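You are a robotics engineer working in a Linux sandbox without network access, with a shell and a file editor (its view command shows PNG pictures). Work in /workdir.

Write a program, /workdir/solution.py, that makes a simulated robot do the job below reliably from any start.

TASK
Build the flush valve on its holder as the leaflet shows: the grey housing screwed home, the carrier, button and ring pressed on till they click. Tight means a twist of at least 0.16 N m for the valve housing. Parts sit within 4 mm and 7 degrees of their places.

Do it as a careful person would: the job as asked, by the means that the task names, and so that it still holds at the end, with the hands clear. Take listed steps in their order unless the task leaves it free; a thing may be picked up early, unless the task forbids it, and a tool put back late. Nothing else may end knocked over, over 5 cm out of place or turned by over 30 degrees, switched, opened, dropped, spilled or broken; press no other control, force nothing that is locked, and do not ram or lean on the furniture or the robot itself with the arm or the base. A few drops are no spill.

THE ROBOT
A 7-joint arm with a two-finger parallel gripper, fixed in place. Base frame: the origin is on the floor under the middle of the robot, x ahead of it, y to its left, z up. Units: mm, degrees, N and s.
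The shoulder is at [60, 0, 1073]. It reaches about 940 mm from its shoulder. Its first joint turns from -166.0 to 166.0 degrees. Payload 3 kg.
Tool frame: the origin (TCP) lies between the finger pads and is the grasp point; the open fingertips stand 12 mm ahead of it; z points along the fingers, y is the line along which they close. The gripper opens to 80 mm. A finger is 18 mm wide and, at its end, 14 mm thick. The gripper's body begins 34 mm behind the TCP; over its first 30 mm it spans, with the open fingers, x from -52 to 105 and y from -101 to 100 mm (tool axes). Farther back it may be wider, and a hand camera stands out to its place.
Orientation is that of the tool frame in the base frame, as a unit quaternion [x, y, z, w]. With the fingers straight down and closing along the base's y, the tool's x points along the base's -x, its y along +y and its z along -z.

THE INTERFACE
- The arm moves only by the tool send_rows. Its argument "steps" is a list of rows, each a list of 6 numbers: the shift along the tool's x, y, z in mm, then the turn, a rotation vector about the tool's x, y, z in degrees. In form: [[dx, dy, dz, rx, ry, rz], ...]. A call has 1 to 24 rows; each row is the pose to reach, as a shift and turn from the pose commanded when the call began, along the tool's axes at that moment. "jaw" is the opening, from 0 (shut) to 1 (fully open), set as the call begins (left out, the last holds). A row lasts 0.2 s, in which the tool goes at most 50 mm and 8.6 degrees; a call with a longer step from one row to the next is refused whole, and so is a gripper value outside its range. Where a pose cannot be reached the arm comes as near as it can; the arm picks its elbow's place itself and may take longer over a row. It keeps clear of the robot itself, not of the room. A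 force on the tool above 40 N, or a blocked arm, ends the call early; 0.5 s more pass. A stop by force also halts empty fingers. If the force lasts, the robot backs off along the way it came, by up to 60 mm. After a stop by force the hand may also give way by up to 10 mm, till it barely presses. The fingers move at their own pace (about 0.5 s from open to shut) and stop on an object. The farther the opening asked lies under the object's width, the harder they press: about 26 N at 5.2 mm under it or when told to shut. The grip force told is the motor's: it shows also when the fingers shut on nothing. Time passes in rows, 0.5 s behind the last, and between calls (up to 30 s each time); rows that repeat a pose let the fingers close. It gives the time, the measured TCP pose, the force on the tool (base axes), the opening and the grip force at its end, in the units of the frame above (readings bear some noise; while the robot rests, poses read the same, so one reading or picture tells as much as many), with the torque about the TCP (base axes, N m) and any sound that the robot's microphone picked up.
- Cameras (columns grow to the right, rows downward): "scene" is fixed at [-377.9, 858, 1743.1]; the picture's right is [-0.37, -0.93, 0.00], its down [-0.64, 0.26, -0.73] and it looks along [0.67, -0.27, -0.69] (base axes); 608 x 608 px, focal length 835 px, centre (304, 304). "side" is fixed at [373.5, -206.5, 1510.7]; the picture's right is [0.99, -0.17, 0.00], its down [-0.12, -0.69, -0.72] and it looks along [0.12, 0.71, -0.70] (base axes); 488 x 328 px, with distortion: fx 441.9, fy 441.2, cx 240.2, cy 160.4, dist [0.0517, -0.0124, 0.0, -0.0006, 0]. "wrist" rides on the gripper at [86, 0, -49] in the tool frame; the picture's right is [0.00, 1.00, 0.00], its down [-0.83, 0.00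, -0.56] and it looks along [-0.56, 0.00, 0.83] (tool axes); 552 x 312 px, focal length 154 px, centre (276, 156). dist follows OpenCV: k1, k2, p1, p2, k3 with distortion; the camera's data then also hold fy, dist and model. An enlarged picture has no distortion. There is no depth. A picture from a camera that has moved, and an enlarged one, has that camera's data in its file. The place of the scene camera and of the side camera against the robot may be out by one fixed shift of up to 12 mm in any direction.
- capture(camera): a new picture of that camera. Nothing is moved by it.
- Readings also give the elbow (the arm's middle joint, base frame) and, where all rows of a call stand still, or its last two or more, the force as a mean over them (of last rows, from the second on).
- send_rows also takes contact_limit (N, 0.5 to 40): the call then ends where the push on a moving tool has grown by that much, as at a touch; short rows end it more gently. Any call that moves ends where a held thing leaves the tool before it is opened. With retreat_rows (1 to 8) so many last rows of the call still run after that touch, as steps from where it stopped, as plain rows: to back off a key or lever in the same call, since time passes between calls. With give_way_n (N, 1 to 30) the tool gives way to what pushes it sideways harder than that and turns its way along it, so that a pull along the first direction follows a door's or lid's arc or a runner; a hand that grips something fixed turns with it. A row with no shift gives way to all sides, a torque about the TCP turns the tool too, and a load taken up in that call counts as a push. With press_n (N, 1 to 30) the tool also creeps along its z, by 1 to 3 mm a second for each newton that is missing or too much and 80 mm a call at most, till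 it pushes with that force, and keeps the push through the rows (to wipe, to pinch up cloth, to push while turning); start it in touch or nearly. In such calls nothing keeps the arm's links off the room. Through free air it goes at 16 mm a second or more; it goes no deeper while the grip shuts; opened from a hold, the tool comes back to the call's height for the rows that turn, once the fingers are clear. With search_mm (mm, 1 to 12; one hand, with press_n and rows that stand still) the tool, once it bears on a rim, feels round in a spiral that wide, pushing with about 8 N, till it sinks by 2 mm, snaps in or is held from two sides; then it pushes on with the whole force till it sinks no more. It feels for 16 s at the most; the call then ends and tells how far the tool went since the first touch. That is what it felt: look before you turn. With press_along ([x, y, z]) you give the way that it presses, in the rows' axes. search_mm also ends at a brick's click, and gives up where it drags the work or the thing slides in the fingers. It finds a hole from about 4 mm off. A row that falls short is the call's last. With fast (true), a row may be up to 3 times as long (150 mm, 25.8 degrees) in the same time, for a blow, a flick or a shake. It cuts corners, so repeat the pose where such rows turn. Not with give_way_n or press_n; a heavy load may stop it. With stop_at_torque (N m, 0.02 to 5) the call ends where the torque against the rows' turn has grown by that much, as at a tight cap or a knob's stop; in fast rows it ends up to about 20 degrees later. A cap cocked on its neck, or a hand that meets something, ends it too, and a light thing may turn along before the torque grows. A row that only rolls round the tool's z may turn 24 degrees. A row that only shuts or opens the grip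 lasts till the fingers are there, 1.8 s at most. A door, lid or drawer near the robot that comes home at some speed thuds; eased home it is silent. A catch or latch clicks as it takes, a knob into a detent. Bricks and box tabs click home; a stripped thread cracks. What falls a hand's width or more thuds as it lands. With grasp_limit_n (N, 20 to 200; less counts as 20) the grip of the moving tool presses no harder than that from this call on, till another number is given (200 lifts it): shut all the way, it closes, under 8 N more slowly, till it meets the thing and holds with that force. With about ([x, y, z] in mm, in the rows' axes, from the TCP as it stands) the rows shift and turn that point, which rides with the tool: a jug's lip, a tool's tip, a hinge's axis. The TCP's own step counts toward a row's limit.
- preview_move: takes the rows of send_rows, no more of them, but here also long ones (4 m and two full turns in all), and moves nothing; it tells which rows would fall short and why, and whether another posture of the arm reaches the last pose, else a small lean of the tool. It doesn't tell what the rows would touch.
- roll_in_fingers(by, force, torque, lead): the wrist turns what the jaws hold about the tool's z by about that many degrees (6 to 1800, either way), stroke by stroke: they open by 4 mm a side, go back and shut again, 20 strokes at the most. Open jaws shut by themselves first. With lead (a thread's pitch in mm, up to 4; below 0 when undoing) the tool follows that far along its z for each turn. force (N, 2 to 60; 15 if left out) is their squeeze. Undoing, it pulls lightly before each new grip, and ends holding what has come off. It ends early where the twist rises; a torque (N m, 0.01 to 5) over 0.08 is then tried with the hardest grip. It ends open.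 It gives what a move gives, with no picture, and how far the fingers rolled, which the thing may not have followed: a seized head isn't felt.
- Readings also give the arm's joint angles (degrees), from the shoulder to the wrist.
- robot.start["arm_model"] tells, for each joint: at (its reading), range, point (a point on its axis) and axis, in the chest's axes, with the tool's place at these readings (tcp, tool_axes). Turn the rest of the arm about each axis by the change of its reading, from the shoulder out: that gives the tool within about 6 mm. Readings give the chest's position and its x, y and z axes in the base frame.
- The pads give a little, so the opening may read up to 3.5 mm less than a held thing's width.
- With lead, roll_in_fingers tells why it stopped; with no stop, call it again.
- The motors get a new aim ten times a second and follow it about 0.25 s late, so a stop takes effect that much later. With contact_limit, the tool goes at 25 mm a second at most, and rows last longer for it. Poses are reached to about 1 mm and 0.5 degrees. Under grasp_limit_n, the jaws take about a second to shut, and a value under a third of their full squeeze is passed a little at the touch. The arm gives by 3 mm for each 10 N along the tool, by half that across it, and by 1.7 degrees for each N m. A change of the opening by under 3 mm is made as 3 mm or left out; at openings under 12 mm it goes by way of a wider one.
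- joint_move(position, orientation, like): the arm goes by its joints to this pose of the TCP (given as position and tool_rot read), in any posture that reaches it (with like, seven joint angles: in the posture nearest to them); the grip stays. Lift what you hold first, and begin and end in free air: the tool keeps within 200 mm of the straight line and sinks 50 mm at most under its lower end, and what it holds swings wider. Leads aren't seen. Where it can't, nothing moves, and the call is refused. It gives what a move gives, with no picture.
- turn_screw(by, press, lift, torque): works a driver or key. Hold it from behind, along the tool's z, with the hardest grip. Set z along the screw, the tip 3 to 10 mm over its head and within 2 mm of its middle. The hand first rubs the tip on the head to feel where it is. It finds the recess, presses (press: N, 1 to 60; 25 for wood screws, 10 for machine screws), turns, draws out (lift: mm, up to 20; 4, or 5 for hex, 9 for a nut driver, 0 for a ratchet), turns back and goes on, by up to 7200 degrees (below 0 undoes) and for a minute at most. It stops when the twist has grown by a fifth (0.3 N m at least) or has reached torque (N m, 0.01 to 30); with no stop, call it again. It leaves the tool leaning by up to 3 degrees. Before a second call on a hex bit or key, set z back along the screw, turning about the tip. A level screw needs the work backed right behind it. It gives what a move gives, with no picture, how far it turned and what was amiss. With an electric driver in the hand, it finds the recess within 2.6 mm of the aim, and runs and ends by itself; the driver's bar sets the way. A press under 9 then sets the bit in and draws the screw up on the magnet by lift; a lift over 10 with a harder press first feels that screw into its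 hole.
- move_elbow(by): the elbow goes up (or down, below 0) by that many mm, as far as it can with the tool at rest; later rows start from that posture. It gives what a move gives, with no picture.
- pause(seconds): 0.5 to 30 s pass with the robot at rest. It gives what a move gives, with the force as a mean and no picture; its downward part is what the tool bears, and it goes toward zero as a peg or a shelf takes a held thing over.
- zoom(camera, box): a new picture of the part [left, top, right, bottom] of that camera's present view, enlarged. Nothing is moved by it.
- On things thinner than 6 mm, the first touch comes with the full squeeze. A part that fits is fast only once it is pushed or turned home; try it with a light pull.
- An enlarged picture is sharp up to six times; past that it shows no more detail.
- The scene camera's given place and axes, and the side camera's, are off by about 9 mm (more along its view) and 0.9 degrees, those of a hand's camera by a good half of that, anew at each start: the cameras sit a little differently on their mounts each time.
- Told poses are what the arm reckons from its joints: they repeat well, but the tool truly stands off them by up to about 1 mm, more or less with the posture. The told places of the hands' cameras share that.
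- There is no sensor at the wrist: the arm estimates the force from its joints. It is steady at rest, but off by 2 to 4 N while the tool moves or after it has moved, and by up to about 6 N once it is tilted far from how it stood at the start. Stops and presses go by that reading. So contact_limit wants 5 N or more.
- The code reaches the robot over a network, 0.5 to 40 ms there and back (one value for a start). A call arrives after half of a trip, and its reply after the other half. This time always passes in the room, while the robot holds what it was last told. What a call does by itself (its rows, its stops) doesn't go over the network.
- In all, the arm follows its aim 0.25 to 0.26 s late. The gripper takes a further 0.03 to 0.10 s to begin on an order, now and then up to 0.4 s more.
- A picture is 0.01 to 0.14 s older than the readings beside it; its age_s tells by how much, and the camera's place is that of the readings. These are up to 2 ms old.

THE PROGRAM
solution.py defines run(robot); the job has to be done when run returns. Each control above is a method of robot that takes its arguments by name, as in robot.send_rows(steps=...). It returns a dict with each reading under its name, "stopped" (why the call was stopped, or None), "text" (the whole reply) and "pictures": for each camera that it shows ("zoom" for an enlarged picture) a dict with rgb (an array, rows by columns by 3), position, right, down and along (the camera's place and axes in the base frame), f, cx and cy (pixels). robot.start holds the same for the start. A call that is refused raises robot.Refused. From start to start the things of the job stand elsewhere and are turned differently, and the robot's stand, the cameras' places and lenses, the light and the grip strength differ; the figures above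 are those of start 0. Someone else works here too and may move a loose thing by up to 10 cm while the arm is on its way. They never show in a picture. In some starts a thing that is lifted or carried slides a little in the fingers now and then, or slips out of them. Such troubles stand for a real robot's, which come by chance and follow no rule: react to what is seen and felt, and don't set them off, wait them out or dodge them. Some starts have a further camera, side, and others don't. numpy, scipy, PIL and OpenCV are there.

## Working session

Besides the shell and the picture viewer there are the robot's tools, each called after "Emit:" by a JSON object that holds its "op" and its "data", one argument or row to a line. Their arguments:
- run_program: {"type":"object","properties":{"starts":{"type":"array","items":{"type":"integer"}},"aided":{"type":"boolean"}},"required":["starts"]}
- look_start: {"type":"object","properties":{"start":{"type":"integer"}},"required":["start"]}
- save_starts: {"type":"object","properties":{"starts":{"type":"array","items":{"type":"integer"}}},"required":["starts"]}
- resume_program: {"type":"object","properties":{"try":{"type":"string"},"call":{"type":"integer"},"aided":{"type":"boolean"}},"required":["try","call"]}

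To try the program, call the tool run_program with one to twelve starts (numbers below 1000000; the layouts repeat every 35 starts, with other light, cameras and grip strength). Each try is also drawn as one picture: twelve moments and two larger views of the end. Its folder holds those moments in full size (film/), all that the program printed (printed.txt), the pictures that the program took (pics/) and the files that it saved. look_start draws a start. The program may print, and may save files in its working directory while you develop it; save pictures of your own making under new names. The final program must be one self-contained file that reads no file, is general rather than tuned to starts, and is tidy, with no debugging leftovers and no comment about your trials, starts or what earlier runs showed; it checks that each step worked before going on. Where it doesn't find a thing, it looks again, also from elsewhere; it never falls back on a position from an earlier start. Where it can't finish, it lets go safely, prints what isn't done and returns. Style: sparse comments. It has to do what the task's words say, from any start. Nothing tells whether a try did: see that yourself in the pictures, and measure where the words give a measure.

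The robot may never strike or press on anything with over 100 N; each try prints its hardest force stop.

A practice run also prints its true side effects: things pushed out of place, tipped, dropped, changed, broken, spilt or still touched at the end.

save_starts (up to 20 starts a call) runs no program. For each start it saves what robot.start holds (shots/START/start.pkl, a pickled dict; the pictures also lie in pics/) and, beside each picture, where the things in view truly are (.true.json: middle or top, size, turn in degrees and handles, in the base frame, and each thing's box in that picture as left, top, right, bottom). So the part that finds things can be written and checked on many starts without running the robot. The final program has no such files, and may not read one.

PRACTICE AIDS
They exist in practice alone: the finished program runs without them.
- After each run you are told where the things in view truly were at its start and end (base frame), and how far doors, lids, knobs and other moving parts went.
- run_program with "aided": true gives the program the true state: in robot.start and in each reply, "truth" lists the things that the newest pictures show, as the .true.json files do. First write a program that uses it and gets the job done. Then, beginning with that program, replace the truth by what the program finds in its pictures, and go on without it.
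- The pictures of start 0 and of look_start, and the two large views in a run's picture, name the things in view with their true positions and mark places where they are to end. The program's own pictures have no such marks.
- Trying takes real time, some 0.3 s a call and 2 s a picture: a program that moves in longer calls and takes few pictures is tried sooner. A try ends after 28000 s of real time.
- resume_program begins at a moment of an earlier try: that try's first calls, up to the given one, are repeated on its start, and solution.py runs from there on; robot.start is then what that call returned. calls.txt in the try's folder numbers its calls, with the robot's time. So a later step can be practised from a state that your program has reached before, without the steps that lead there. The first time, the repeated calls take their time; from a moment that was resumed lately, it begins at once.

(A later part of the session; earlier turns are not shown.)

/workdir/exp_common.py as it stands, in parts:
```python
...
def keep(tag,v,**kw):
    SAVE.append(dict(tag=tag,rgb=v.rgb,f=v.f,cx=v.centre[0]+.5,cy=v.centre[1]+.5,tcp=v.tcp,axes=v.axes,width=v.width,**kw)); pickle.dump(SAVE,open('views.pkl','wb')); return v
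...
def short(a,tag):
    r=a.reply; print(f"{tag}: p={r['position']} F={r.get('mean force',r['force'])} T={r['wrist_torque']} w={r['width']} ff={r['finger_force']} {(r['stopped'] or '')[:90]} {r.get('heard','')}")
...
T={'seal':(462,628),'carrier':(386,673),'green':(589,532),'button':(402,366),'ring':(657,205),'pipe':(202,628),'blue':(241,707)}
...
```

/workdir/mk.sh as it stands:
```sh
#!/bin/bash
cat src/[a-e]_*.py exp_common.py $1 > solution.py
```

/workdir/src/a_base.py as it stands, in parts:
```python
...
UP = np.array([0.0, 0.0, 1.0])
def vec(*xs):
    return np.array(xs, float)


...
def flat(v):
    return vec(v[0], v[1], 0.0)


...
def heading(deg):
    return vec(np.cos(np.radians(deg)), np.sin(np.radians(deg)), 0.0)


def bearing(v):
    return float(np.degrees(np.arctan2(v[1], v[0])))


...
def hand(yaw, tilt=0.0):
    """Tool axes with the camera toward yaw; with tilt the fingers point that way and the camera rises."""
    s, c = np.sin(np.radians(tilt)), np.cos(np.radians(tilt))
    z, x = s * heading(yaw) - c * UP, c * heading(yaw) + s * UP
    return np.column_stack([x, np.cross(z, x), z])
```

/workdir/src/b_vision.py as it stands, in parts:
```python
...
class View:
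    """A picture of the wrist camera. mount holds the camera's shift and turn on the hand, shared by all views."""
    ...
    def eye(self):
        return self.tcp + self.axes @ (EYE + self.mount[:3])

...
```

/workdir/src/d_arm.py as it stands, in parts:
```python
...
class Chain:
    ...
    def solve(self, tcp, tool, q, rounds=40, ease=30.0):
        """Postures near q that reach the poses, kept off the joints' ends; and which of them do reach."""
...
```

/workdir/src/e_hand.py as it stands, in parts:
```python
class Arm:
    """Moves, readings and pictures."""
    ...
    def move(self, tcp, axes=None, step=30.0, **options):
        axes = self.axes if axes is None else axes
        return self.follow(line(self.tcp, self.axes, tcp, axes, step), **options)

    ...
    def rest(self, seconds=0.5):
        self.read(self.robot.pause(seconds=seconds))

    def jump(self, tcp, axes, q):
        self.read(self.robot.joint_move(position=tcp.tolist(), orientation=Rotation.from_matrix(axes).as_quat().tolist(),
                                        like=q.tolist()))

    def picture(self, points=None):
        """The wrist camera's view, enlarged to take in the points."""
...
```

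View /workdir/v/a.png

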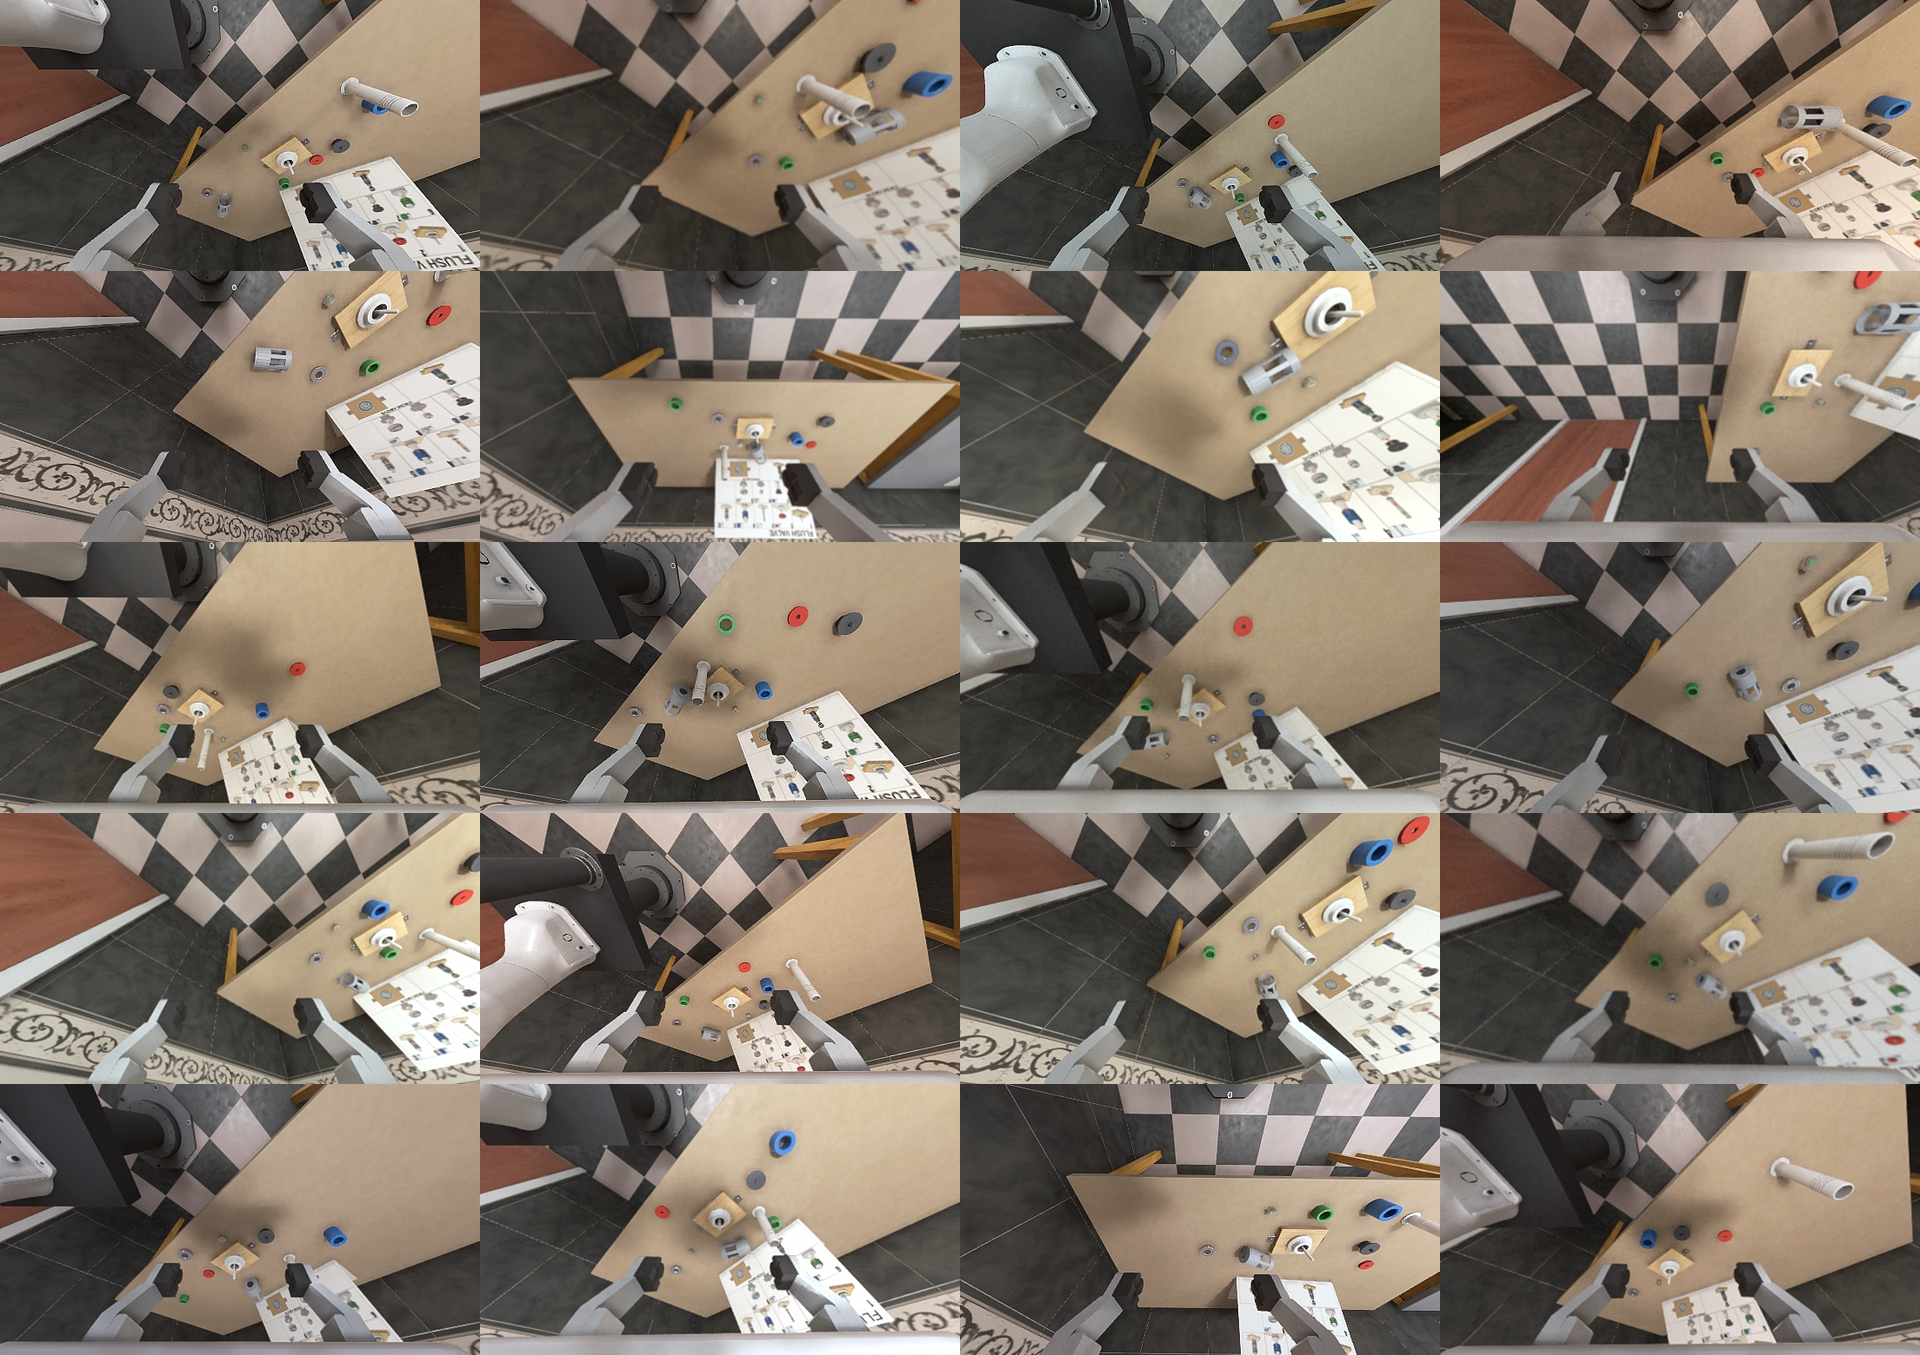

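```bash
cd /workdir && python3 - <<'EOF'
import pickle,json,glob,numpy as np
from scipy.spatial.transform import Rotation as Ro
np.set_printoptions(precision=3,suppress=True,linewidth=200)
for n in range(20):
    s=pickle.load(open(f'shots/{n}/start.pkl','rb')); w=s['pictures']['wrist']; R=Ro.from_quat(s['tool_rot']).as_matrix()
    print(n,w['rgb'].shape,w['f'],w['cx'],w['cy'],(R.T@(np.array(w['position'])-s['position'])).round(1),R.T@w['along'],R.T@w['right'],[k for k in w if k not in ('rgb','f','cx','cy','position','along','right','down')],s['tool_rot'],s['chest position'], s['arm_model']['point'][0])
EOF
cat shots/3/pics/*wrist.json
```

```text
0 (312, 552, 3) 154.1 276.0 156.0 [ 86.1  -0.1 -49.2] [-0.563  0.001  0.826] [-0.     1.    -0.002] ['age_s'] [0.0, 1.0, 0.0, 0.0] [-0.1, -0.2, 1073.1] [60.0, 0.0, 0.0]
1 (312, 552, 3) 154.1 276.0 156.0 [ 86.1   0.  -48.9] [-0.564 -0.     0.826] [0.001 1.    0.001] ['age_s'] [0.001, 1.0, 0.0, 0.0] [0.0, -0.1, 1073.0] [60.0, 0.0, 0.0]
2 (312, 552, 3) 154.1 276.0 156.0 [ 85.7   0.2 -48.7] [-0.564  0.001  0.826] [ 0.001  1.    -0.   ] ['age_s'] [0.0, 1.0, 0.0, -0.001] [-0.0, -0.0, 1073.0] [60.0, 0.0, 0.0]
3 (312, 552, 3) 154.1 276.0 156.0 [ 85.6  -0.3 -47.8] [-0.563  0.001  0.827] [ 0.001  1.    -0.   ] ['age_s'] [0.0, 1.0, 0.0, 0.0] [0.1, 0.1, 1072.9] [60.0, 0.0, 0.0]
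4 (312, 552, 3) 154.1 276.0 156.0 [ 86.3  -0.3 -49.3] [-0.562  0.001  0.827] [ 0.001  1.    -0.   ] ['age_s'] [0.0, 1.0, -0.001, 0.0] [0.1, 0.0, 1073.4] [60.0, 0.0, 0.0]
5 (312, 552, 3) 154.1 276.0 156.0 [ 85.8   0.3 -49.2] [-0.561 -0.001  0.828] [-0.001  1.     0.   ] ['age_s'] [0.0, 1.0, 0.0, 0.0] [0.0, 0.1, 1072.9] [60.0, 0.0, 0.0]
6 (312, 552, 3) 154.1 276.0 156.0 [ 85.7   0.3 -49. ] [-0.563  0.001  0.827] [ 0.     1.    -0.002] ['age_s'] [0.0, 1.0, 0.0, 0.0] [0.1, 0.0, 1073.0] [60.0, 0.0, 0.0]
7 (312, 552, 3) 154.1 276.0 156.0 [ 85.8   0.4 -49. ] [-0.56  -0.002  0.829] [-0.002  1.     0.001] ['age_s'] [0.0, 1.0, 0.0, 0.001] [-0.1, -0.1, 1073.1] [60.0, 0.0, 0.0]
8 (312, 552, 3) 154.1 276.0 156.0 [ 86.6   0.  -49. ] [-0.563  0.002  0.826] [ 0.001  1.    -0.001] ['age_s'] [0.0, 1.0, -0.001, 0.0] [-0.0, 0.0, 1072.9] [60.0, 0.0, 0.0]
9 (312, 552, 3) 154.1 276.0 156.0 [ 85.5  -0.3 -49.1] [-0.562  0.002  0.827] [ 0.002  1.    -0.001] ['age_s'] [0.001, 1.0, 0.001, 0.0] [-0.0, -0.3, 1072.9] [60.0, 0.0, 0.0]
10 (312, 552, 3) 154.1 276.0 156.0 [ 86.    0.1 -49.4] [-0.562 -0.001  0.827] [-0.  1.  0.] ['age_s'] [-0.001, 1.0, 0.0, 0.001] [0.0, -0.0, 1072.9] [60.0, 0.0, 0.0]
11 (312, 552, 3) 154.1 276.0 156.0 [ 85.7   0.  -48.8] [-0.563 -0.001  0.826] [-0.001  1.     0.   ] ['age_s'] [0.0, 1.0, 0.0, 0.0] [0.0, -0.0, 1072.9] [60.0, 0.0, 0.0]
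12 (312, 552, 3) 154.1 276.0 156.0 [ 85.9   0.4 -49.5] [-0.563 -0.001  0.826] [-0.001  1.     0.   ] ['age_s'] [-0.001, 1.0, 0.0, 0.0] [0.1, 0.1, 1072.8] [60.0, 0.0, 0.0]
13 (312, 552, 3) 154.1 276.0 156.0 [ 85.7   0.3 -49. ] [-0.562 -0.002  0.827] [-0.002  1.     0.001] ['age_s'] [0.0, 1.0, 0.0, 0.0] [-0.1, -0.1, 1073.0] [60.0, 0.0, 0.0]
14 (312, 552, 3) 154.1 276.0 156.0 [ 86.   -0.3 -48.9] [-0.564  0.001  0.826] [ 0.  1. -0.] ['age_s'] [0.0, 1.0, 0.0, 0.0] [-0.0, 0.1, 1072.9] [60.0, 0.0, 0.0]
15 (312, 552, 3) 154.1 276.0 156.0 [ 86.3  -0.4 -49. ] [-0.563 -0.001  0.827] [-0.     1.     0.001] ['age_s'] [0.0, 1.0, -0.001, -0.001] [-0.1, 0.0, 1072.9] [60.0, 0.0, 0.0]
16 (312, 552, 3) 154.1 276.0 156.0 [ 85.9  -0.2 -49.2] [-0.562  0.001  0.827] [-0.     1.    -0.001] ['age_s'] [0.0, 1.0, 0.0, 0.0] [-0.1, -0.0, 1073.0] [60.0, 0.0, 0.0]
17 (312, 552, 3) 154.1 276.0 156.0 [ 86.6  -0.1 -48.8] [-0.563 -0.     0.826] [-0.001  1.    -0.   ] ['age_s'] [0.001, 1.0, -0.001, -0.001] [0.0, 0.0, 1073.2] [60.0, 0.0, 0.0]
18 (312, 552, 3) 154.1 276.0 156.0 [ 85.9  -0.3 -49.2] [-0.562  0.002  0.827] [ 0.002  1.    -0.001] ['age_s'] [0.001, 1.0, 0.0, -0.001] [-0.1, -0.0, 1072.8] [60.0, 0.0, 0.0]
19 (312, 552, 3) 154.1 276.0 156.0 [ 86.   -0.2 -48.8] [-0.563 -0.001  0.826] [0.    1.    0.001] ['age_s'] [0.002, 1.0, -0.001, -0.001] [-0.0, -0.2, 1073.2] [60.0, 0.0, 0.0]
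{"position": [300.2, 155.5, 1062.7], "right": [-0.0007, 1.0, 0.0002], "down": [0.8268, 0.0005, 0.5626], "along": [0.5626, 0.0006, -0.8268], "f": 154.1, "cx": 276.0, "cy": 156.0, "age_s": 0.088}
```

```bash
cd /workdir && python3 - <<'EOF'
import pickle,json,glob,numpy as np
np.set_printoptions(precision=0,suppress=True,linewidth=200)
out={}
for n in range(20):
    s=pickle.load(open(f'shots/{n}/start.pkl','rb'))
    th={}
    for f in glob.glob(f'shots/{n}/pics/*.true.json'):
        for t in json.load(open(f))['things']: th[t['name']]=t
    out[n]=th
    P=np.array([t['centre'] for k,t in th.items() if 'leaflet' not in k]); d=P[:,:2]-[60,0]
    az=np.degrees(np.arctan2(d[:,1],d[:,0])); r=np.hypot(*d.T)
    c=s['pictures']['scene']; a=np.array(c['along']); p=np.array(c['position']); hit=p+a*(740-p[2])/a[2]
    dd=np.linalg.norm(P[:,None,:2]-P[None,:,:2],axis=2)+np.eye(len(P))*999
    print(n,'az %.0f..%.0f'%(az.min(),az.max()),'hit az %.0f r %.0f'%(np.degrees(np.arctan2(hit[1],hit[0]-60)),np.hypot(hit[0]-60,hit[1])),'far',np.linalg.norm(P[:,:2]-hit[:2],axis=1).max().round(),'min gap',dd.min().round(), list(s['pictures']))
pickle.dump(out,open('truth20.pkl','wb'))
EOF
cat mont.py
```

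```text
0 az 19..77 hit az 41 r 715 far 436.0 min gap 88.0 ['scene', 'wrist', 'side']
1 az 28..68 hit az 43 r 639 far 273.0 min gap 101.0 ['scene', 'wrist', 'side']
2 az 34..86 hit az 71 r 649 far 403.0 min gap 75.0 ['scene', 'wrist', 'side']
3 az 27..62 hit az 32 r 793 far 397.0 min gap 81.0 ['scene', 'wrist', 'side']
4 az 37..92 hit az 52 r 538 far 479.0 min gap 106.0 ['scene', 'wrist', 'side']
5 az -31..26 hit az 7 r 621 far 397.0 min gap 82.0 ['scene', 'wrist', 'side']
6 az 36..80 hit az 39 r 725 far 532.0 min gap 101.0 ['scene', 'wrist', 'side']
7 az 31..83 hit az 52 r 776 far 399.0 min gap 82.0 ['scene', 'wrist', 'side']
8 az 5..62 hit az 39 r 607 far 436.0 min gap 83.0 ['scene', 'wrist', 'side']
9 az 22..85 hit az 67 r 523 far 372.0 min gap 121.0 ['scene', 'wrist', 'side']
10 az 31..93 hit az 76 r 723 far 531.0 min gap 94.0 ['scene', 'wrist', 'side']
11 az 15..78 hit az 40 r 588 far 384.0 min gap 127.0 ['scene', 'wrist', 'side']
12 az 26..66 hit az 31 r 646 far 395.0 min gap 108.0 ['scene', 'wrist', 'side']
13 az 29..85 hit az 72 r 661 far 457.0 min gap 116.0 ['scene', 'wrist', 'side']
14 az 15..73 hit az 55 r 562 far 369.0 min gap 93.0 ['scene', 'wrist', 'side']
15 az 25..77 hit az 48 r 715 far 383.0 min gap 112.0 ['scene', 'wrist', 'side']
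16 az 24..77 hit az 65 r 608 far 440.0 min gap 135.0 ['scene', 'wrist', 'side']
17 az 22..81 hit az 57 r 484 far 366.0 min gap 66.0 ['scene', 'wrist', 'side']
18 az -12..41 hit az 9 r 630 far 392.0 min gap 124.0 ['scene', 'wrist', 'side']
19 az 23..95 hit az 61 r 513 far 435.0 min gap 105.0 ['scene', 'wrist', 'side']
import sys
from PIL import Image
def mont(files, out, cols=3, w=500):
    ims=[Image.open(f).convert('RGB') if isinstance(f,str) else Image.fromarray(f) for f in files]
    ims=[i.resize((w,int(i.height*w/i.width)),Image.LANCZOS) for i in ims]
    h=max(i.height for i in ims); rows=(len(ims)+cols-1)//cols
    M=Image.new('RGB',(cols*w,rows*h))
    for k,i in enumerate(ims): M.paste(i,((k%cols)*w,(k//cols)*h))
    M.save(out)
if __name__=='__main__':
    mont(sys.argv[4:], sys.argv[1], int(sys.argv[2]), int(sys.argv[3]))
```

```bash
cd /workdir && cat > exp10.py <<'EOF'
def run(robot):
    a=Arm(robot)
    c=robot.start['pictures']['scene']; al=vec(*c['along']); p=vec(*c['position']); hit=p+al*(740-p[2])/al[2]
    az=bearing(hit-a.chain.shoulder)
    a.move(vec(*a.tcp[:2],1120))
    sides=sorted((-18,18),key=lambda s:abs(az+s-a.q[0]))
    for s in sides:
        P=flat(a.chain.shoulder)+520*heading(az+s)+UP*1110; R=hand(az+s+180)
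        q,ok=a.chain.solve(P[None],R[None],vec(az+s,0,0,110,0,70,0)); a.jump(P,R,q[0]); a.rest(); short(a,'survey'); print(a.q,q)
        v=a.picture(); keep('whole',v)
        tiles=[[robot.zoom(camera='wrist',box=[184*i,104*j,184*i+184,104*j+104])['pictures']['zoom'] for i in range(3)] for j in range(2)]
        print([(t['f'],t['cx'],t['cy'],t['rgb'].shape) for r in tiles for t in r])
        m=dict(tiles[0][0]); m['rgb']=np.vstack([np.hstack([t['rgb'] for t in r]) for r in tiles])
        keep('mosaic',View(m,v.tcp,v.axes,v.width,a.mount))
EOF
./mk.sh exp10.py
```

```text
(no output)
```

Emit:
{"op": "run_program", "data": {
  "starts": [0,1,2,3,4,5,6,7,8,9],
  "aided": true
}}

```text
start 0: the program ran to its end; ended at 8 s after 19 calls; force stops 0; side effects: none; picture: runs/015_start0/film.png
truly, at the start (base frame, mm): valve seal middle [462.0, 628.0, 744.0], turned 140.0 degrees; overflow pipe middle [202.0, 628.0, 815.0], turned 20.0 degrees; large float middle [241.0, 707.0, 760.0], turned -53.0 degrees; small float middle [589.0, 532.0, 753.0], turned 47.0 degrees; valve housing middle [729.0, 275.0, 769.0], turned 79.0 degrees; button carrier middle [386.0, 673.0, 757.0], turned -96.0 degrees; half flush button middle [402.0, 366.0, 749.0], turned -144.0 degrees; full flush ring middle [657.0, 205.0, 746.0], turned 154.0 degrees
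truly, at the end (base frame, mm): valve seal middle [462.0, 628.0, 744.0], turned 140.0 degrees; overflow pipe middle [202.0, 628.0, 815.0], turned 20.0 degrees; large float middle [241.0, 707.0, 760.0], turned -53.0 degrees; small float middle [589.0, 532.0, 753.0], turned 47.0 degrees; valve housing middle [729.0, 275.0, 769.0], turned 79.0 degrees; button carrier middle [386.0, 673.0, 757.0], turned -96.0 degrees; half flush button middle [402.0, 366.0, 749.0], turned -144.0 degrees; full flush ring middle [657.0, 205.0, 746.0], turned 154.0 degrees
survey: p=[331.0, 443.4, 1110.0] F=[-1.02, 2.09, 2.56] T=[-0.45, -0.12, 0.32] w=80.0 ff=0.1  
[ 59.   -6.4  -0.4 120.2   0.   66.1   0. ] [[ 58.58  -6.32   0.   120.1   -0.02  66.2    0.02]]
[(462.2, 828.0, 468.0, (312, 552, 3)), (462.2, 276.0, 468.0, (312, 552, 3)), (462.2, -276.0, 468.0, (312, 552, 3)), (462.2, 828.0, 156.0, (312, 552, 3)), (462.2, 276.0, 156.0, (312, 552, 3)), (462.2, -276.0, 156.0, (312, 552, 3))]
survey: p=[540.0, 199.3, 1110.3] F=[-2.22, 1.92, 3.07] T=[-0.34, -0.15, 0.16] w=80.0 ff=0.0  
[ 23.   -6.3  -0.5 120.    0.   66.3  -0.1] [[ 22.58  -6.32   0.   120.1   -0.02  66.2    0.02]]
[(462.2, 828.0, 468.0, (312, 552, 3)), (462.2, 276.0, 468.0, (312, 552, 3)), (462.2, -276.0, 468.0, (312, 552, 3)), (462.2, 828.0, 156.0, (312, 552, 3)), (462.2, 276.0, 156.0, (312, 552, 3)), (462.2, -276.0, 156.0, (312, 552, 3))]

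start 1: the program ran to its end; ended at 7 s after 19 calls; force stops 0; side effects: none; picture: runs/015_start1/film.png
truly, at the start (base frame, mm): valve seal middle [286.0, 553.0, 744.0], turned 153.0 degrees; overflow pipe middle [448.0, 415.0, 815.0], turned -112.0 degrees; large float middle [442.0, 669.0, 760.0], turned 175.0 degrees; small float middle [695.0, 437.0, 753.0], turned 128.0 degrees; valve housing middle [548.0, 602.0, 769.0], turned 34.0 degrees; button carrier middle [393.0, 531.0, 757.0], turned 16.0 degrees; half flush button middle [481.0, 311.0, 749.0], turned 88.0 degrees; full flush ring middle [686.0, 336.0, 746.0], turned 126.0 degrees
truly, at the end (base frame, mm): valve seal middle [286.0, 553.0, 744.0], turned 153.0 degrees; overflow pipe middle [448.0, 415.0, 815.0], turned -112.0 degrees; large float middle [442.0, 669.0, 760.0], turned 175.0 degrees; small float middle [695.0, 437.0, 753.0], turned 128.0 degrees; valve housing middle [548.0, 602.0, 769.0], turned 34.0 degrees; button carrier middle [393.0, 531.0, 757.0], turned 16.0 degrees; half flush button middle [481.0, 311.0, 749.0], turned 88.0 degrees; full flush ring middle [686.0, 336.0, 746.0], turned 126.0 degrees
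survey: p=[532.8, 215.7, 1109.7] F=[-0.47, -1.13, -0.08] T=[0.14, 0.02, -0.04] w=80.0 ff=0.1  
[ 27.9  -6.4  -3.2 120.3  -0.5  66.    0.6] [[ 24.55  -6.33  -0.01 120.1    0.04  66.18  -0.08]]
[(462.2, 828.0, 468.0, (312, 552, 3)), (462.2, 276.0, 468.0, (312, 552, 3)), (462.2, -276.0, 468.0, (312, 552, 3)), (462.2, 828.0, 156.0, (312, 552, 3)), (462.2, 276.0, 156.0, (312, 552, 3)), (462.2, -276.0, 156.0, (312, 552, 3))]
survey: p=[315.9, 452.6, 1109.7] F=[-0.34, -0.39, -0.61] T=[0.11, -0.04, -0.04] w=80.0 ff=0.1  
[ 57.8  -6.3   2.6 120.1   0.3  66.2  -0.3] [[ 60.55  -6.33  -0.01 120.1    0.04  66.18  -0.08]]
[(462.2, 828.0, 468.0, (312, 552, 3)), (462.2, 276.0, 468.0, (312, 552, 3)), (462.2, -276.0, 468.0, (312, 552, 3)), (462.2, 828.0, 156.0, (312, 552, 3)), (462.2, 276.0, 156.0, (312, 552, 3)), (462.2, -276.0, 156.0, (312, 552, 3))]

start 2: the program ran to its end; ended at 8 s after 19 calls; force stops 0; side effects: none; picture: runs/015_start2/film.png
truly, at the start (base frame, mm): valve seal middle [99.0, 617.0, 744.0], turned -112.0 degrees; overflow pipe middle [164.0, 654.0, 815.0], turned 139.0 degrees; large float middle [241.0, 667.0, 760.0], turned -46.0 degrees; small float middle [494.0, 572.0, 753.0], turned 24.0 degrees; valve housing middle [461.0, 385.0, 769.0], turned -48.0 degrees; button carrier middle [306.0, 752.0, 757.0], turned -150.0 degrees; half flush button middle [564.0, 340.0, 749.0], turned 24.0 degrees; full flush ring middle [387.0, 315.0, 746.0], turned 15.0 degrees
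truly, at the end (base frame, mm): valve seal middle [99.0, 617.0, 744.0], turned -112.0 degrees; overflow pipe middle [164.0, 654.0, 815.0], turned 139.0 degrees; large float middle [241.0, 667.0, 760.0], turned -46.0 degrees; small float middle [494.0, 572.0, 753.0], turned 24.0 degrees; valve housing middle [461.0, 385.0, 769.0], turned -48.0 degrees; button carrier middle [306.0, 752.0, 757.0], turned -150.0 degrees; half flush button middle [564.0, 340.0, 749.0], turned 24.0 degrees; full flush ring middle [387.0, 315.0, 746.0], turned 15.0 degrees
survey: p=[371.8, 416.4, 1110.4] F=[-0.04, -0.11, -1.28] T=[-0.03, -0.16, -0.09] w=80.1 ff=0.1  
[ 47.9  -6.3   5.  119.9   0.8  66.4  -0.5] [[ 53.17  -6.31  -0.01 120.08   0.03  66.18  -0.01]]
[(462.2, 828.0, 468.0, (312, 552, 3)), (462.2, 276.0, 468.0, (312, 552, 3)), (462.2, -276.0, 468.0, (312, 552, 3)), (462.2, 828.0, 156.0, (312, 552, 3)), (462.2, 276.0, 156.0, (312, 552, 3)), (462.2, -276.0, 156.0, (312, 552, 3))]
survey: p=[67.3, 520.5, 1110.0] F=[0.35, -1.06, -0.37] T=[0.09, -0.01, -0.03] w=80.1 ff=0.0  
[ 88.2  -6.3   0.9 120.1   0.1  66.    0. ] [[ 89.17  -6.31  -0.01 120.08   0.03  66.18  -0.01]]
[(462.2, 828.0, 468.0, (312, 552, 3)), (462.2, 276.0, 468.0, (312, 552, 3)), (462.2, -276.0, 468.0, (312, 552, 3)), (462.2, 828.0, 156.0, (312, 552, 3)), (462.2, 276.0, 156.0, (312, 552, 3)), (462.2, -276.0, 156.0, (312, 552, 3))]

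start 3: the program ran to its end; ended at 7 s after 19 calls; force stops 0; side effects: none; picture: runs/015_start3/film.png
truly, at the start (base frame, mm): valve seal middle [684.0, 438.0, 744.0], turned -110.0 degrees; overflow pipe middle [479.0, 593.0, 815.0], turned -39.0 degrees; large float middle [419.0, 662.0, 760.0], turned -134.0 degrees; small float middle [607.0, 275.0, 753.0], turned -88.0 degrees; valve housing middle [444.0, 476.0, 769.0], turned -179.0 degrees; button carrier middle [491.0, 699.0, 757.0], turned -48.0 degrees; half flush button middle [667.0, 584.0, 749.0], turned -150.0 degrees; full flush ring middle [706.0, 336.0, 746.0], turned -155.0 degrees
truly, at the end (base frame, mm): valve seal middle [684.0, 438.0, 744.0], turned -110.0 degrees; overflow pipe middle [479.0, 593.0, 815.0], turned -39.0 degrees; large float middle [419.0, 662.0, 760.0], turned -134.0 degrees; small float middle [607.0, 275.0, 753.0], turned -88.0 degrees; valve housing middle [444.0, 476.0, 769.0], turned -179.0 degrees; button carrier middle [491.0, 699.0, 757.0], turned -48.0 degrees; half flush button middle [667.0, 584.0, 749.0], turned -150.0 degrees; full flush ring middle [706.0, 336.0, 746.0], turned -155.0 degrees
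survey: p=[564.9, 125.0, 1110.2] F=[0.03, 0.36, -0.2] T=[0.04, 0.01, 0.06] w=80.0 ff=0.0  
[ 15.5  -6.3  -1.5 120.   -0.2  66.4   0.2] [[ 13.93  -6.33  -0.01 120.08   0.05  66.22   0.  ]]
[(462.2, 828.0, 468.0, (312, 552, 3)), (462.2, 276.0, 468.0, (312, 552, 3)), (462.2, -276.0, 468.0, (312, 552, 3)), (462.2, 828.0, 156.0, (312, 552, 3)), (462.2, 276.0, 156.0, (312, 552, 3)), (462.2, -276.0, 156.0, (312, 552, 3))]
survey: p=[395.2, 397.9, 1109.8] F=[-0.2, 1.23, -0.41] T=[0.03, -0.08, 0.08] w=80.0 ff=0.1  
[ 47.9  -6.3   2.  120.1   0.2  66.2  -0.1] [[ 49.93  -6.33  -0.01 120.08   0.05  66.22   0.  ]]
[(462.2, 828.0, 468.0, (312, 552, 3)), (462.2, 276.0, 468.0, (312, 552, 3)), (462.2, -276.0, 468.0, (312, 552, 3)), (462.2, 828.0, 156.0, (312, 552, 3)), (462.2, 276.0, 156.0, (312, 552, 3)), (462.2, -276.0, 156.0, (312, 552, 3))]

start 4: the program ran to its end; ended at 6 s after 19 calls; force stops 0; side effects: none; picture: runs/015_start4/film.png
truly, at the start (base frame, mm): valve seal middle [306.0, 707.0, 744.0], turned 142.0 degrees; overflow pipe middle [216.0, 651.0, 815.0], turned 82.0 degrees; large float middle [153.0, 837.0, 760.0], turned 168.0 degrees; small float middle [440.0, 588.0, 753.0], turned 91.0 degrees; valve housing middle [410.0, 267.0, 769.0], turned -5.0 degrees; button carrier middle [31.0, 707.0, 757.0], turned -15.0 degrees; half flush button middle [272.0, 397.0, 749.0], turned -159.0 degrees; full flush ring middle [464.0, 434.0, 746.0], turned 144.0 degrees
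truly, at the end (base frame, mm): valve seal middle [306.0, 707.0, 744.0], turned 142.0 degrees; overflow pipe middle [216.0, 651.0, 815.0], turned 82.0 degrees; large float middle [153.0, 837.0, 760.0], turned 168.0 degrees; small float middle [440.0, 588.0, 753.0], turned 91.0 degrees; valve housing middle [410.0, 267.0, 769.0], turned -5.0 degrees; button carrier middle [31.0, 707.0, 757.0], turned -15.0 degrees; half flush button middle [272.0, 397.0, 749.0], turned -159.0 degrees; full flush ring middle [464.0, 434.0, 746.0], turned 144.0 degrees
survey: p=[492.3, 289.3, 1110.0] F=[0.82, -1.85, 1.05] T=[0.06, -0.02, 0.09] w=80.0 ff=0.1  
[ 31.2  -6.3   2.4 120.1   0.5  66.2  -0.1] [[ 33.78  -6.27   0.   120.06  -0.03  66.25   0.03]]
[(462.2, 828.0, 468.0, (312, 552, 3)), (462.2, 276.0, 468.0, (312, 552, 3)), (462.2, -276.0, 468.0, (312, 552, 3)), (462.2, 828.0, 156.0, (312, 552, 3)), (462.2, 276.0, 156.0, (312, 552, 3)), (462.2, -276.0, 156.0, (312, 552, 3))]
survey: p=[239.5, 487.9, 1109.9] F=[-0.76, -2.56, 0.59] T=[0.26, -0.07, 0.12] w=80.0 ff=0.1  
[ 67.1  -6.4   2.6 120.1   0.2  66.2   0. ] [[ 69.78  -6.27   0.   120.06  -0.03  66.25   0.03]]
[(462.2, 828.0, 468.0, (312, 552, 3)), (462.2, 276.0, 468.0, (312, 552, 3)), (462.2, -276.0, 468.0, (312, 552, 3)), (462.2, 828.0, 156.0, (312, 552, 3)), (462.2, 276.0, 156.0, (312, 552, 3)), (462.2, -276.0, 156.0, (312, 552, 3))]

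start 5: the program ran to its end; ended at 7 s after 19 calls; force stops 0; side effects: none; picture: runs/015_start5/film.png
truly, at the start (base frame, mm): valve seal middle [777.0, 282.0, 744.0], turned 153.0 degrees; overflow pipe middle [805.0, -119.0, 815.0], turned 177.0 degrees; large float middle [719.0, 187.0, 760.0], turned 89.0 degrees; small float middle [553.0, -297.0, 753.0], turned 126.0 degrees; valve housing middle [807.0, 36.0, 769.0], turned -63.0 degrees; button carrier middle [626.0, 276.0, 757.0], turned -42.0 degrees; half flush button middle [769.0, -45.0, 749.0], turned -106.0 degrees; full flush ring middle [622.0, -145.0, 746.0], turned 4.0 degrees
truly, at the end (base frame, mm): valve seal middle [777.0, 282.0, 744.0], turned 153.0 degrees; overflow pipe middle [805.0, -119.0, 815.0], turned 177.0 degrees; large float middle [719.0, 187.0, 760.0], turned 89.0 degrees; small float middle [553.0, -297.0, 753.0], turned 126.0 degrees; valve housing middle [807.0, 36.0, 769.0], turned -63.0 degrees; button carrier middle [626.0, 276.0, 757.0], turned -42.0 degrees; half flush button middle [769.0, -45.0, 749.0], turned -106.0 degrees; full flush ring middle [622.0, -145.0, 746.0], turned 4.0 degrees
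survey: p=[571.1, -94.8, 1110.1] F=[-0.57, -1.44, 0.22] T=[0.23, -0.43, 0.11] w=80.0 ff=0.0  
[-11.8  -6.3   1.3 120.    0.   66.4  -0.1] [[-10.56  -6.29  -0.02 120.03   0.    66.28  -0.02]]
[(462.2, 828.0, 468.0, (312, 552, 3)), (462.2, 276.0, 468.0, (312, 552, 3)), (462.2, -276.0, 468.0, (312, 552, 3)), (462.2, 828.0, 156.0, (312, 552, 3)), (462.2, 276.0, 156.0, (312, 552, 3)), (462.2, -276.0, 156.0, (312, 552, 3))]
survey: p=[529.4, 224.1, 1109.9] F=[-0.91, -0.82, -0.05] T=[0.19, -0.34, 0.16] w=80.0 ff=0.1  
[ 20.7  -6.4   4.7 120.1   0.3  66.2  -0.2] [[ 25.44  -6.29  -0.02 120.03   0.    66.28  -0.02]]
[(462.2, 828.0, 468.0, (312, 552, 3)), (462.2, 276.0, 468.0, (312, 552, 3)), (462.2, -276.0, 468.0, (312, 552, 3)), (462.2, 828.0, 156.0, (312, 552, 3)), (462.2, 276.0, 156.0, (312, 552, 3)), (462.2, -276.0, 156.0, (312, 552, 3))]

start 6: the program ran to its end; ended at 7 s after 19 calls; force stops 0; side effects: none; picture: runs/015_start6/film.png
truly, at the start (base frame, mm): valve seal middle [280.0, 683.0, 744.0], turned 110.0 degrees; overflow pipe middle [334.0, 791.0, 815.0], turned -18.0 degrees; large float middle [244.0, 441.0, 760.0], turned 113.0 degrees; small float middle [635.0, 419.0, 753.0], turned -42.0 degrees; valve housing middle [511.0, 401.0, 769.0], turned 35.0 degrees; button carrier middle [201.0, 784.0, 757.0], turned -109.0 degrees; half flush button middle [539.0, 517.0, 749.0], turned 10.0 degrees; full flush ring middle [471.0, 308.0, 746.0], turned 166.0 degrees
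truly, at the end (base frame, mm): valve seal middle [280.0, 683.0, 744.0], turned 110.0 degrees; overflow pipe middle [334.0, 791.0, 815.0], turned -18.0 degrees; large float middle [244.0, 441.0, 760.0], turned 113.0 degrees; small float middle [635.0, 419.0, 753.0], turned -42.0 degrees; valve housing middle [511.0, 401.0, 769.0], turned 35.0 degrees; button carrier middle [201.0, 784.0, 757.0], turned -109.0 degrees; half flush button middle [539.0, 517.0, 749.0], turned 10.0 degrees; full flush ring middle [471.0, 308.0, 746.0], turned 166.0 degrees
survey: p=[545.0, 188.3, 1109.8] F=[0.35, -0.96, 0.81] T=[0.09, 0.02, -0.06] w=79.9 ff=0.1  
[ 26.7  -6.4  -5.3 120.1  -0.6  66.1   0.7] [[ 21.2   -6.31  -0.   120.06   0.02  66.24  -0.02]]
[(462.2, 828.0, 468.0, (312, 552, 3)), (462.2, 276.0, 468.0, (312, 552, 3)), (462.2, -276.0, 468.0, (312, 552, 3)), (462.2, 828.0, 156.0, (312, 552, 3)), (462.2, 276.0, 156.0, (312, 552, 3)), (462.2, -276.0, 156.0, (312, 552, 3))]
survey: p=[341.7, 437.2, 1110.0] F=[0.9, -1.14, 1.35] T=[0.11, 0.1, -0.04] w=79.9 ff=0.0  
[ 55.8  -6.3   1.4 120.1   0.1  66.1   0.1] [[ 57.2   -6.31  -0.   120.06   0.02  66.24  -0.02]]
[(462.2, 828.0, 468.0, (312, 552, 3)), (462.2, 276.0, 468.0, (312, 552, 3)), (462.2, -276.0, 468.0, (312, 552, 3)), (462.2, 828.0, 156.0, (312, 552, 3)), (462.2, 276.0, 156.0, (312, 552, 3)), (462.2, -276.0, 156.0, (312, 552, 3))]

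start 7: the program ran to its end; ended at 7 s after 19 calls; force stops 0; side effects: none; picture: runs/015_start7/film.png
truly, at the start (base frame, mm): valve seal middle [235.0, 515.0, 744.0], turned -81.0 degrees; overflow pipe middle [472.0, 622.0, 815.0], turned -49.0 degrees; large float middle [139.0, 644.0, 760.0], turned 83.0 degrees; small float middle [572.0, 422.0, 753.0], turned -10.0 degrees; valve housing middle [313.0, 606.0, 769.0], turned -180.0 degrees; button carrier middle [202.0, 414.0, 757.0], turned -45.0 degrees; half flush button middle [550.0, 597.0, 749.0], turned 41.0 degrees; full flush ring middle [820.0, 455.0, 746.0], turned 112.0 degrees
truly, at the end (base frame, mm): valve seal middle [235.0, 515.0, 744.0], turned -81.0 degrees; overflow pipe middle [472.0, 622.0, 815.0], turned -49.0 degrees; large float middle [139.0, 644.0, 760.0], turned 83.0 degrees; small float middle [572.0, 422.0, 753.0], turned -10.0 degrees; valve housing middle [313.0, 606.0, 769.0], turned -180.0 degrees; button carrier middle [202.0, 414.0, 757.0], turned -45.0 degrees; half flush button middle [550.0, 597.0, 749.0], turned 41.0 degrees; full flush ring middle [820.0, 455.0, 746.0], turned 112.0 degrees
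survey: p=[490.5, 291.1, 1110.1] F=[-0.51, -1.17, 1.09] T=[-0.11, -0.06, 0.08] w=79.9 ff=0.2  
[ 33.3  -6.4   0.7 120.2   0.3  66.   -0.3] [[ 34.06  -6.27   0.01 120.02  -0.01  66.31   0.04]]
[(462.2, 828.0, 468.0, (312, 552, 3)), (462.2, 276.0, 468.0, (312, 552, 3)), (462.2, -276.0, 468.0, (312, 552, 3)), (462.2, 828.0, 156.0, (312, 552, 3)), (462.2, 276.0, 156.0, (312, 552, 3)), (462.2, -276.0, 156.0, (312, 552, 3))]
survey: p=[238.2, 488.8, 1110.0] F=[-1.1, 0.78, 0.11] T=[-0.21, 0.01, 0.11] w=79.9 ff=0.0  
[ 66.8  -6.4   3.1 120.2   0.4  66.   -0.4] [[ 70.06  -6.27   0.01 120.02  -0.01  66.31   0.04]]
[(462.2, 828.0, 468.0, (312, 552, 3)), (462.2, 276.0, 468.0, (312, 552, 3)), (462.2, -276.0, 468.0, (312, 552, 3)), (462.2, 828.0, 156.0, (312, 552, 3)), (462.2, 276.0, 156.0, (312, 552, 3)), (462.2, -276.0, 156.0, (312, 552, 3))]

start 8: the program ran to its end; ended at 8 s after 19 calls; force stops 0; side effects: none; picture: runs/015_start8/film.png
truly, at the start (base frame, mm): valve seal middle [351.0, 548.0, 744.0], turned -141.0 degrees; overflow pipe middle [672.0, 234.0, 815.0], turned 105.0 degrees; large float middle [520.0, 453.0, 760.0], turned -94.0 degrees; small float middle [641.0, 53.0, 753.0], turned -152.0 degrees; valve housing middle [823.0, 62.0, 769.0], turned 159.0 degrees; button carrier middle [433.0, 143.0, 757.0], turned -68.0 degrees; half flush button middle [730.0, 294.0, 749.0], turned -109.0 degrees; full flush ring middle [528.0, 82.0, 746.0], turned -100.0 degrees
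truly, at the end (base frame, mm): valve seal middle [351.0, 548.0, 744.0], turned -141.0 degrees; overflow pipe middle [672.0, 234.0, 815.0], turned 105.0 degrees; large float middle [520.0, 453.0, 760.0], turned -94.0 degrees; small float middle [641.0, 53.0, 753.0], turned -152.0 degrees; valve housing middle [823.0, 62.0, 769.0], turned 159.0 degrees; button carrier middle [433.0, 143.0, 757.0], turned -68.0 degrees; half flush button middle [730.0, 294.0, 749.0], turned -109.0 degrees; full flush ring middle [528.0, 82.0, 746.0], turned -100.0 degrees
survey: p=[340.8, 437.8, 1110.2] F=[-1.21, 1.29, 0.13] T=[-0.23, -0.22, -0.08] w=79.9 ff=0.0  
[ 58.6  -6.2  -1.2 119.8  -0.3  66.5   0.3] [[ 57.32  -6.33  -0.01 120.08   0.06  66.2   -0.09]]
[(462.2, 828.0, 468.0, (312, 552, 3)), (462.2, 276.0, 468.0, (312, 552, 3)), (462.2, -276.0, 468.0, (312, 552, 3)), (462.2, 828.0, 156.0, (312, 552, 3)), (462.2, 276.0, 156.0, (312, 552, 3)), (462.2, -276.0, 156.0, (312, 552, 3))]
survey: p=[544.5, 189.3, 1109.7] F=[-1.78, 1.53, 1.57] T=[-0.24, -0.24, -0.03] w=79.9 ff=0.0  
[ 22.5  -6.2  -1.2 119.9   0.   66.4  -0.1] [[ 21.32  -6.33  -0.01 120.08   0.06  66.2   -0.09]]
[(462.2, 828.0, 468.0, (312, 552, 3)), (462.2, 276.0, 468.0, (312, 552, 3)), (462.2, -276.0, 468.0, (312, 552, 3)), (462.2, 828.0, 156.0, (312, 552, 3)), (462.2, 276.0, 156.0, (312, 552, 3)), (462.2, -276.0, 156.0, (312, 552, 3))]

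start 9: the program ran to its end; ended at 8 s after 19 calls; force stops 0; side effects: none; picture: runs/015_start9/film.png
truly, at the start (base frame, mm): valve seal middle [114.0, 672.0, 744.0], turned -178.0 degrees; overflow pipe middle [252.0, 431.0, 815.0], turned 94.0 degrees; large float middle [335.0, 623.0, 760.0], turned -135.0 degrees; small float middle [126.0, 497.0, 753.0], turned 76.0 degrees; valve housing middle [366.0, 336.0, 769.0], turned -124.0 degrees; button carrier middle [129.0, 792.0, 757.0], turned -164.0 degrees; half flush button middle [435.0, 536.0, 749.0], turned 5.0 degrees; full flush ring middle [443.0, 155.0, 746.0], turned 61.0 degrees
truly, at the end (base frame, mm): valve seal middle [114.0, 672.0, 744.0], turned -178.0 degrees; overflow pipe middle [252.0, 431.0, 815.0], turned 94.0 degrees; large float middle [335.0, 623.0, 760.0], turned -135.0 degrees; small float middle [126.0, 497.0, 753.0], turned 76.0 degrees; valve housing middle [366.0, 336.0, 769.0], turned -124.0 degrees; button carrier middle [129.0, 792.0, 757.0], turned -164.0 degrees; half flush button middle [435.0, 536.0, 749.0], turned 5.0 degrees; full flush ring middle [443.0, 155.0, 746.0], turned 61.0 degrees
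survey: p=[105.8, 517.7, 1109.8] F=[1.04, -0.2, -0.98] T=[0.02, 0.13, 0.09] w=79.9 ff=0.0  
[ 80.9  -6.4   3.9 120.1   0.4  66.2  -0.3] [[ 84.96  -6.31  -0.   120.05   0.04  66.26  -0.03]]
[(462.2, 828.0, 468.0, (312, 552, 3)), (462.2, 276.0, 468.0, (312, 552, 3)), (462.2, -276.0, 468.0, (312, 552, 3)), (462.2, 828.0, 156.0, (312, 552, 3)), (462.2, 276.0, 156.0, (312, 552, 3)), (462.2, -276.0, 156.0, (312, 552, 3))]
survey: p=[401.8, 391.5, 1110.5] F=[-2.02, -0.41, 0.42] T=[0.21, -0.16, 0.12] w=79.9 ff=0.2  
[ 47.4  -6.4   1.4 120.    0.2  66.3  -0.3] [[ 48.96  -6.31  -0.   120.05   0.04  66.26  -0.03]]
[(462.2, 828.0, 468.0, (312, 552, 3)), (462.2, 276.0, 468.0, (312, 552, 3)), (462.2, -276.0, 468.0, (312, 552, 3)), (462.2, 828.0, 156.0, (312, 552, 3)), (462.2, 276.0, 156.0, (312, 552, 3)), (462.2, -276.0, 156.0, (312, 552, 3))]
```

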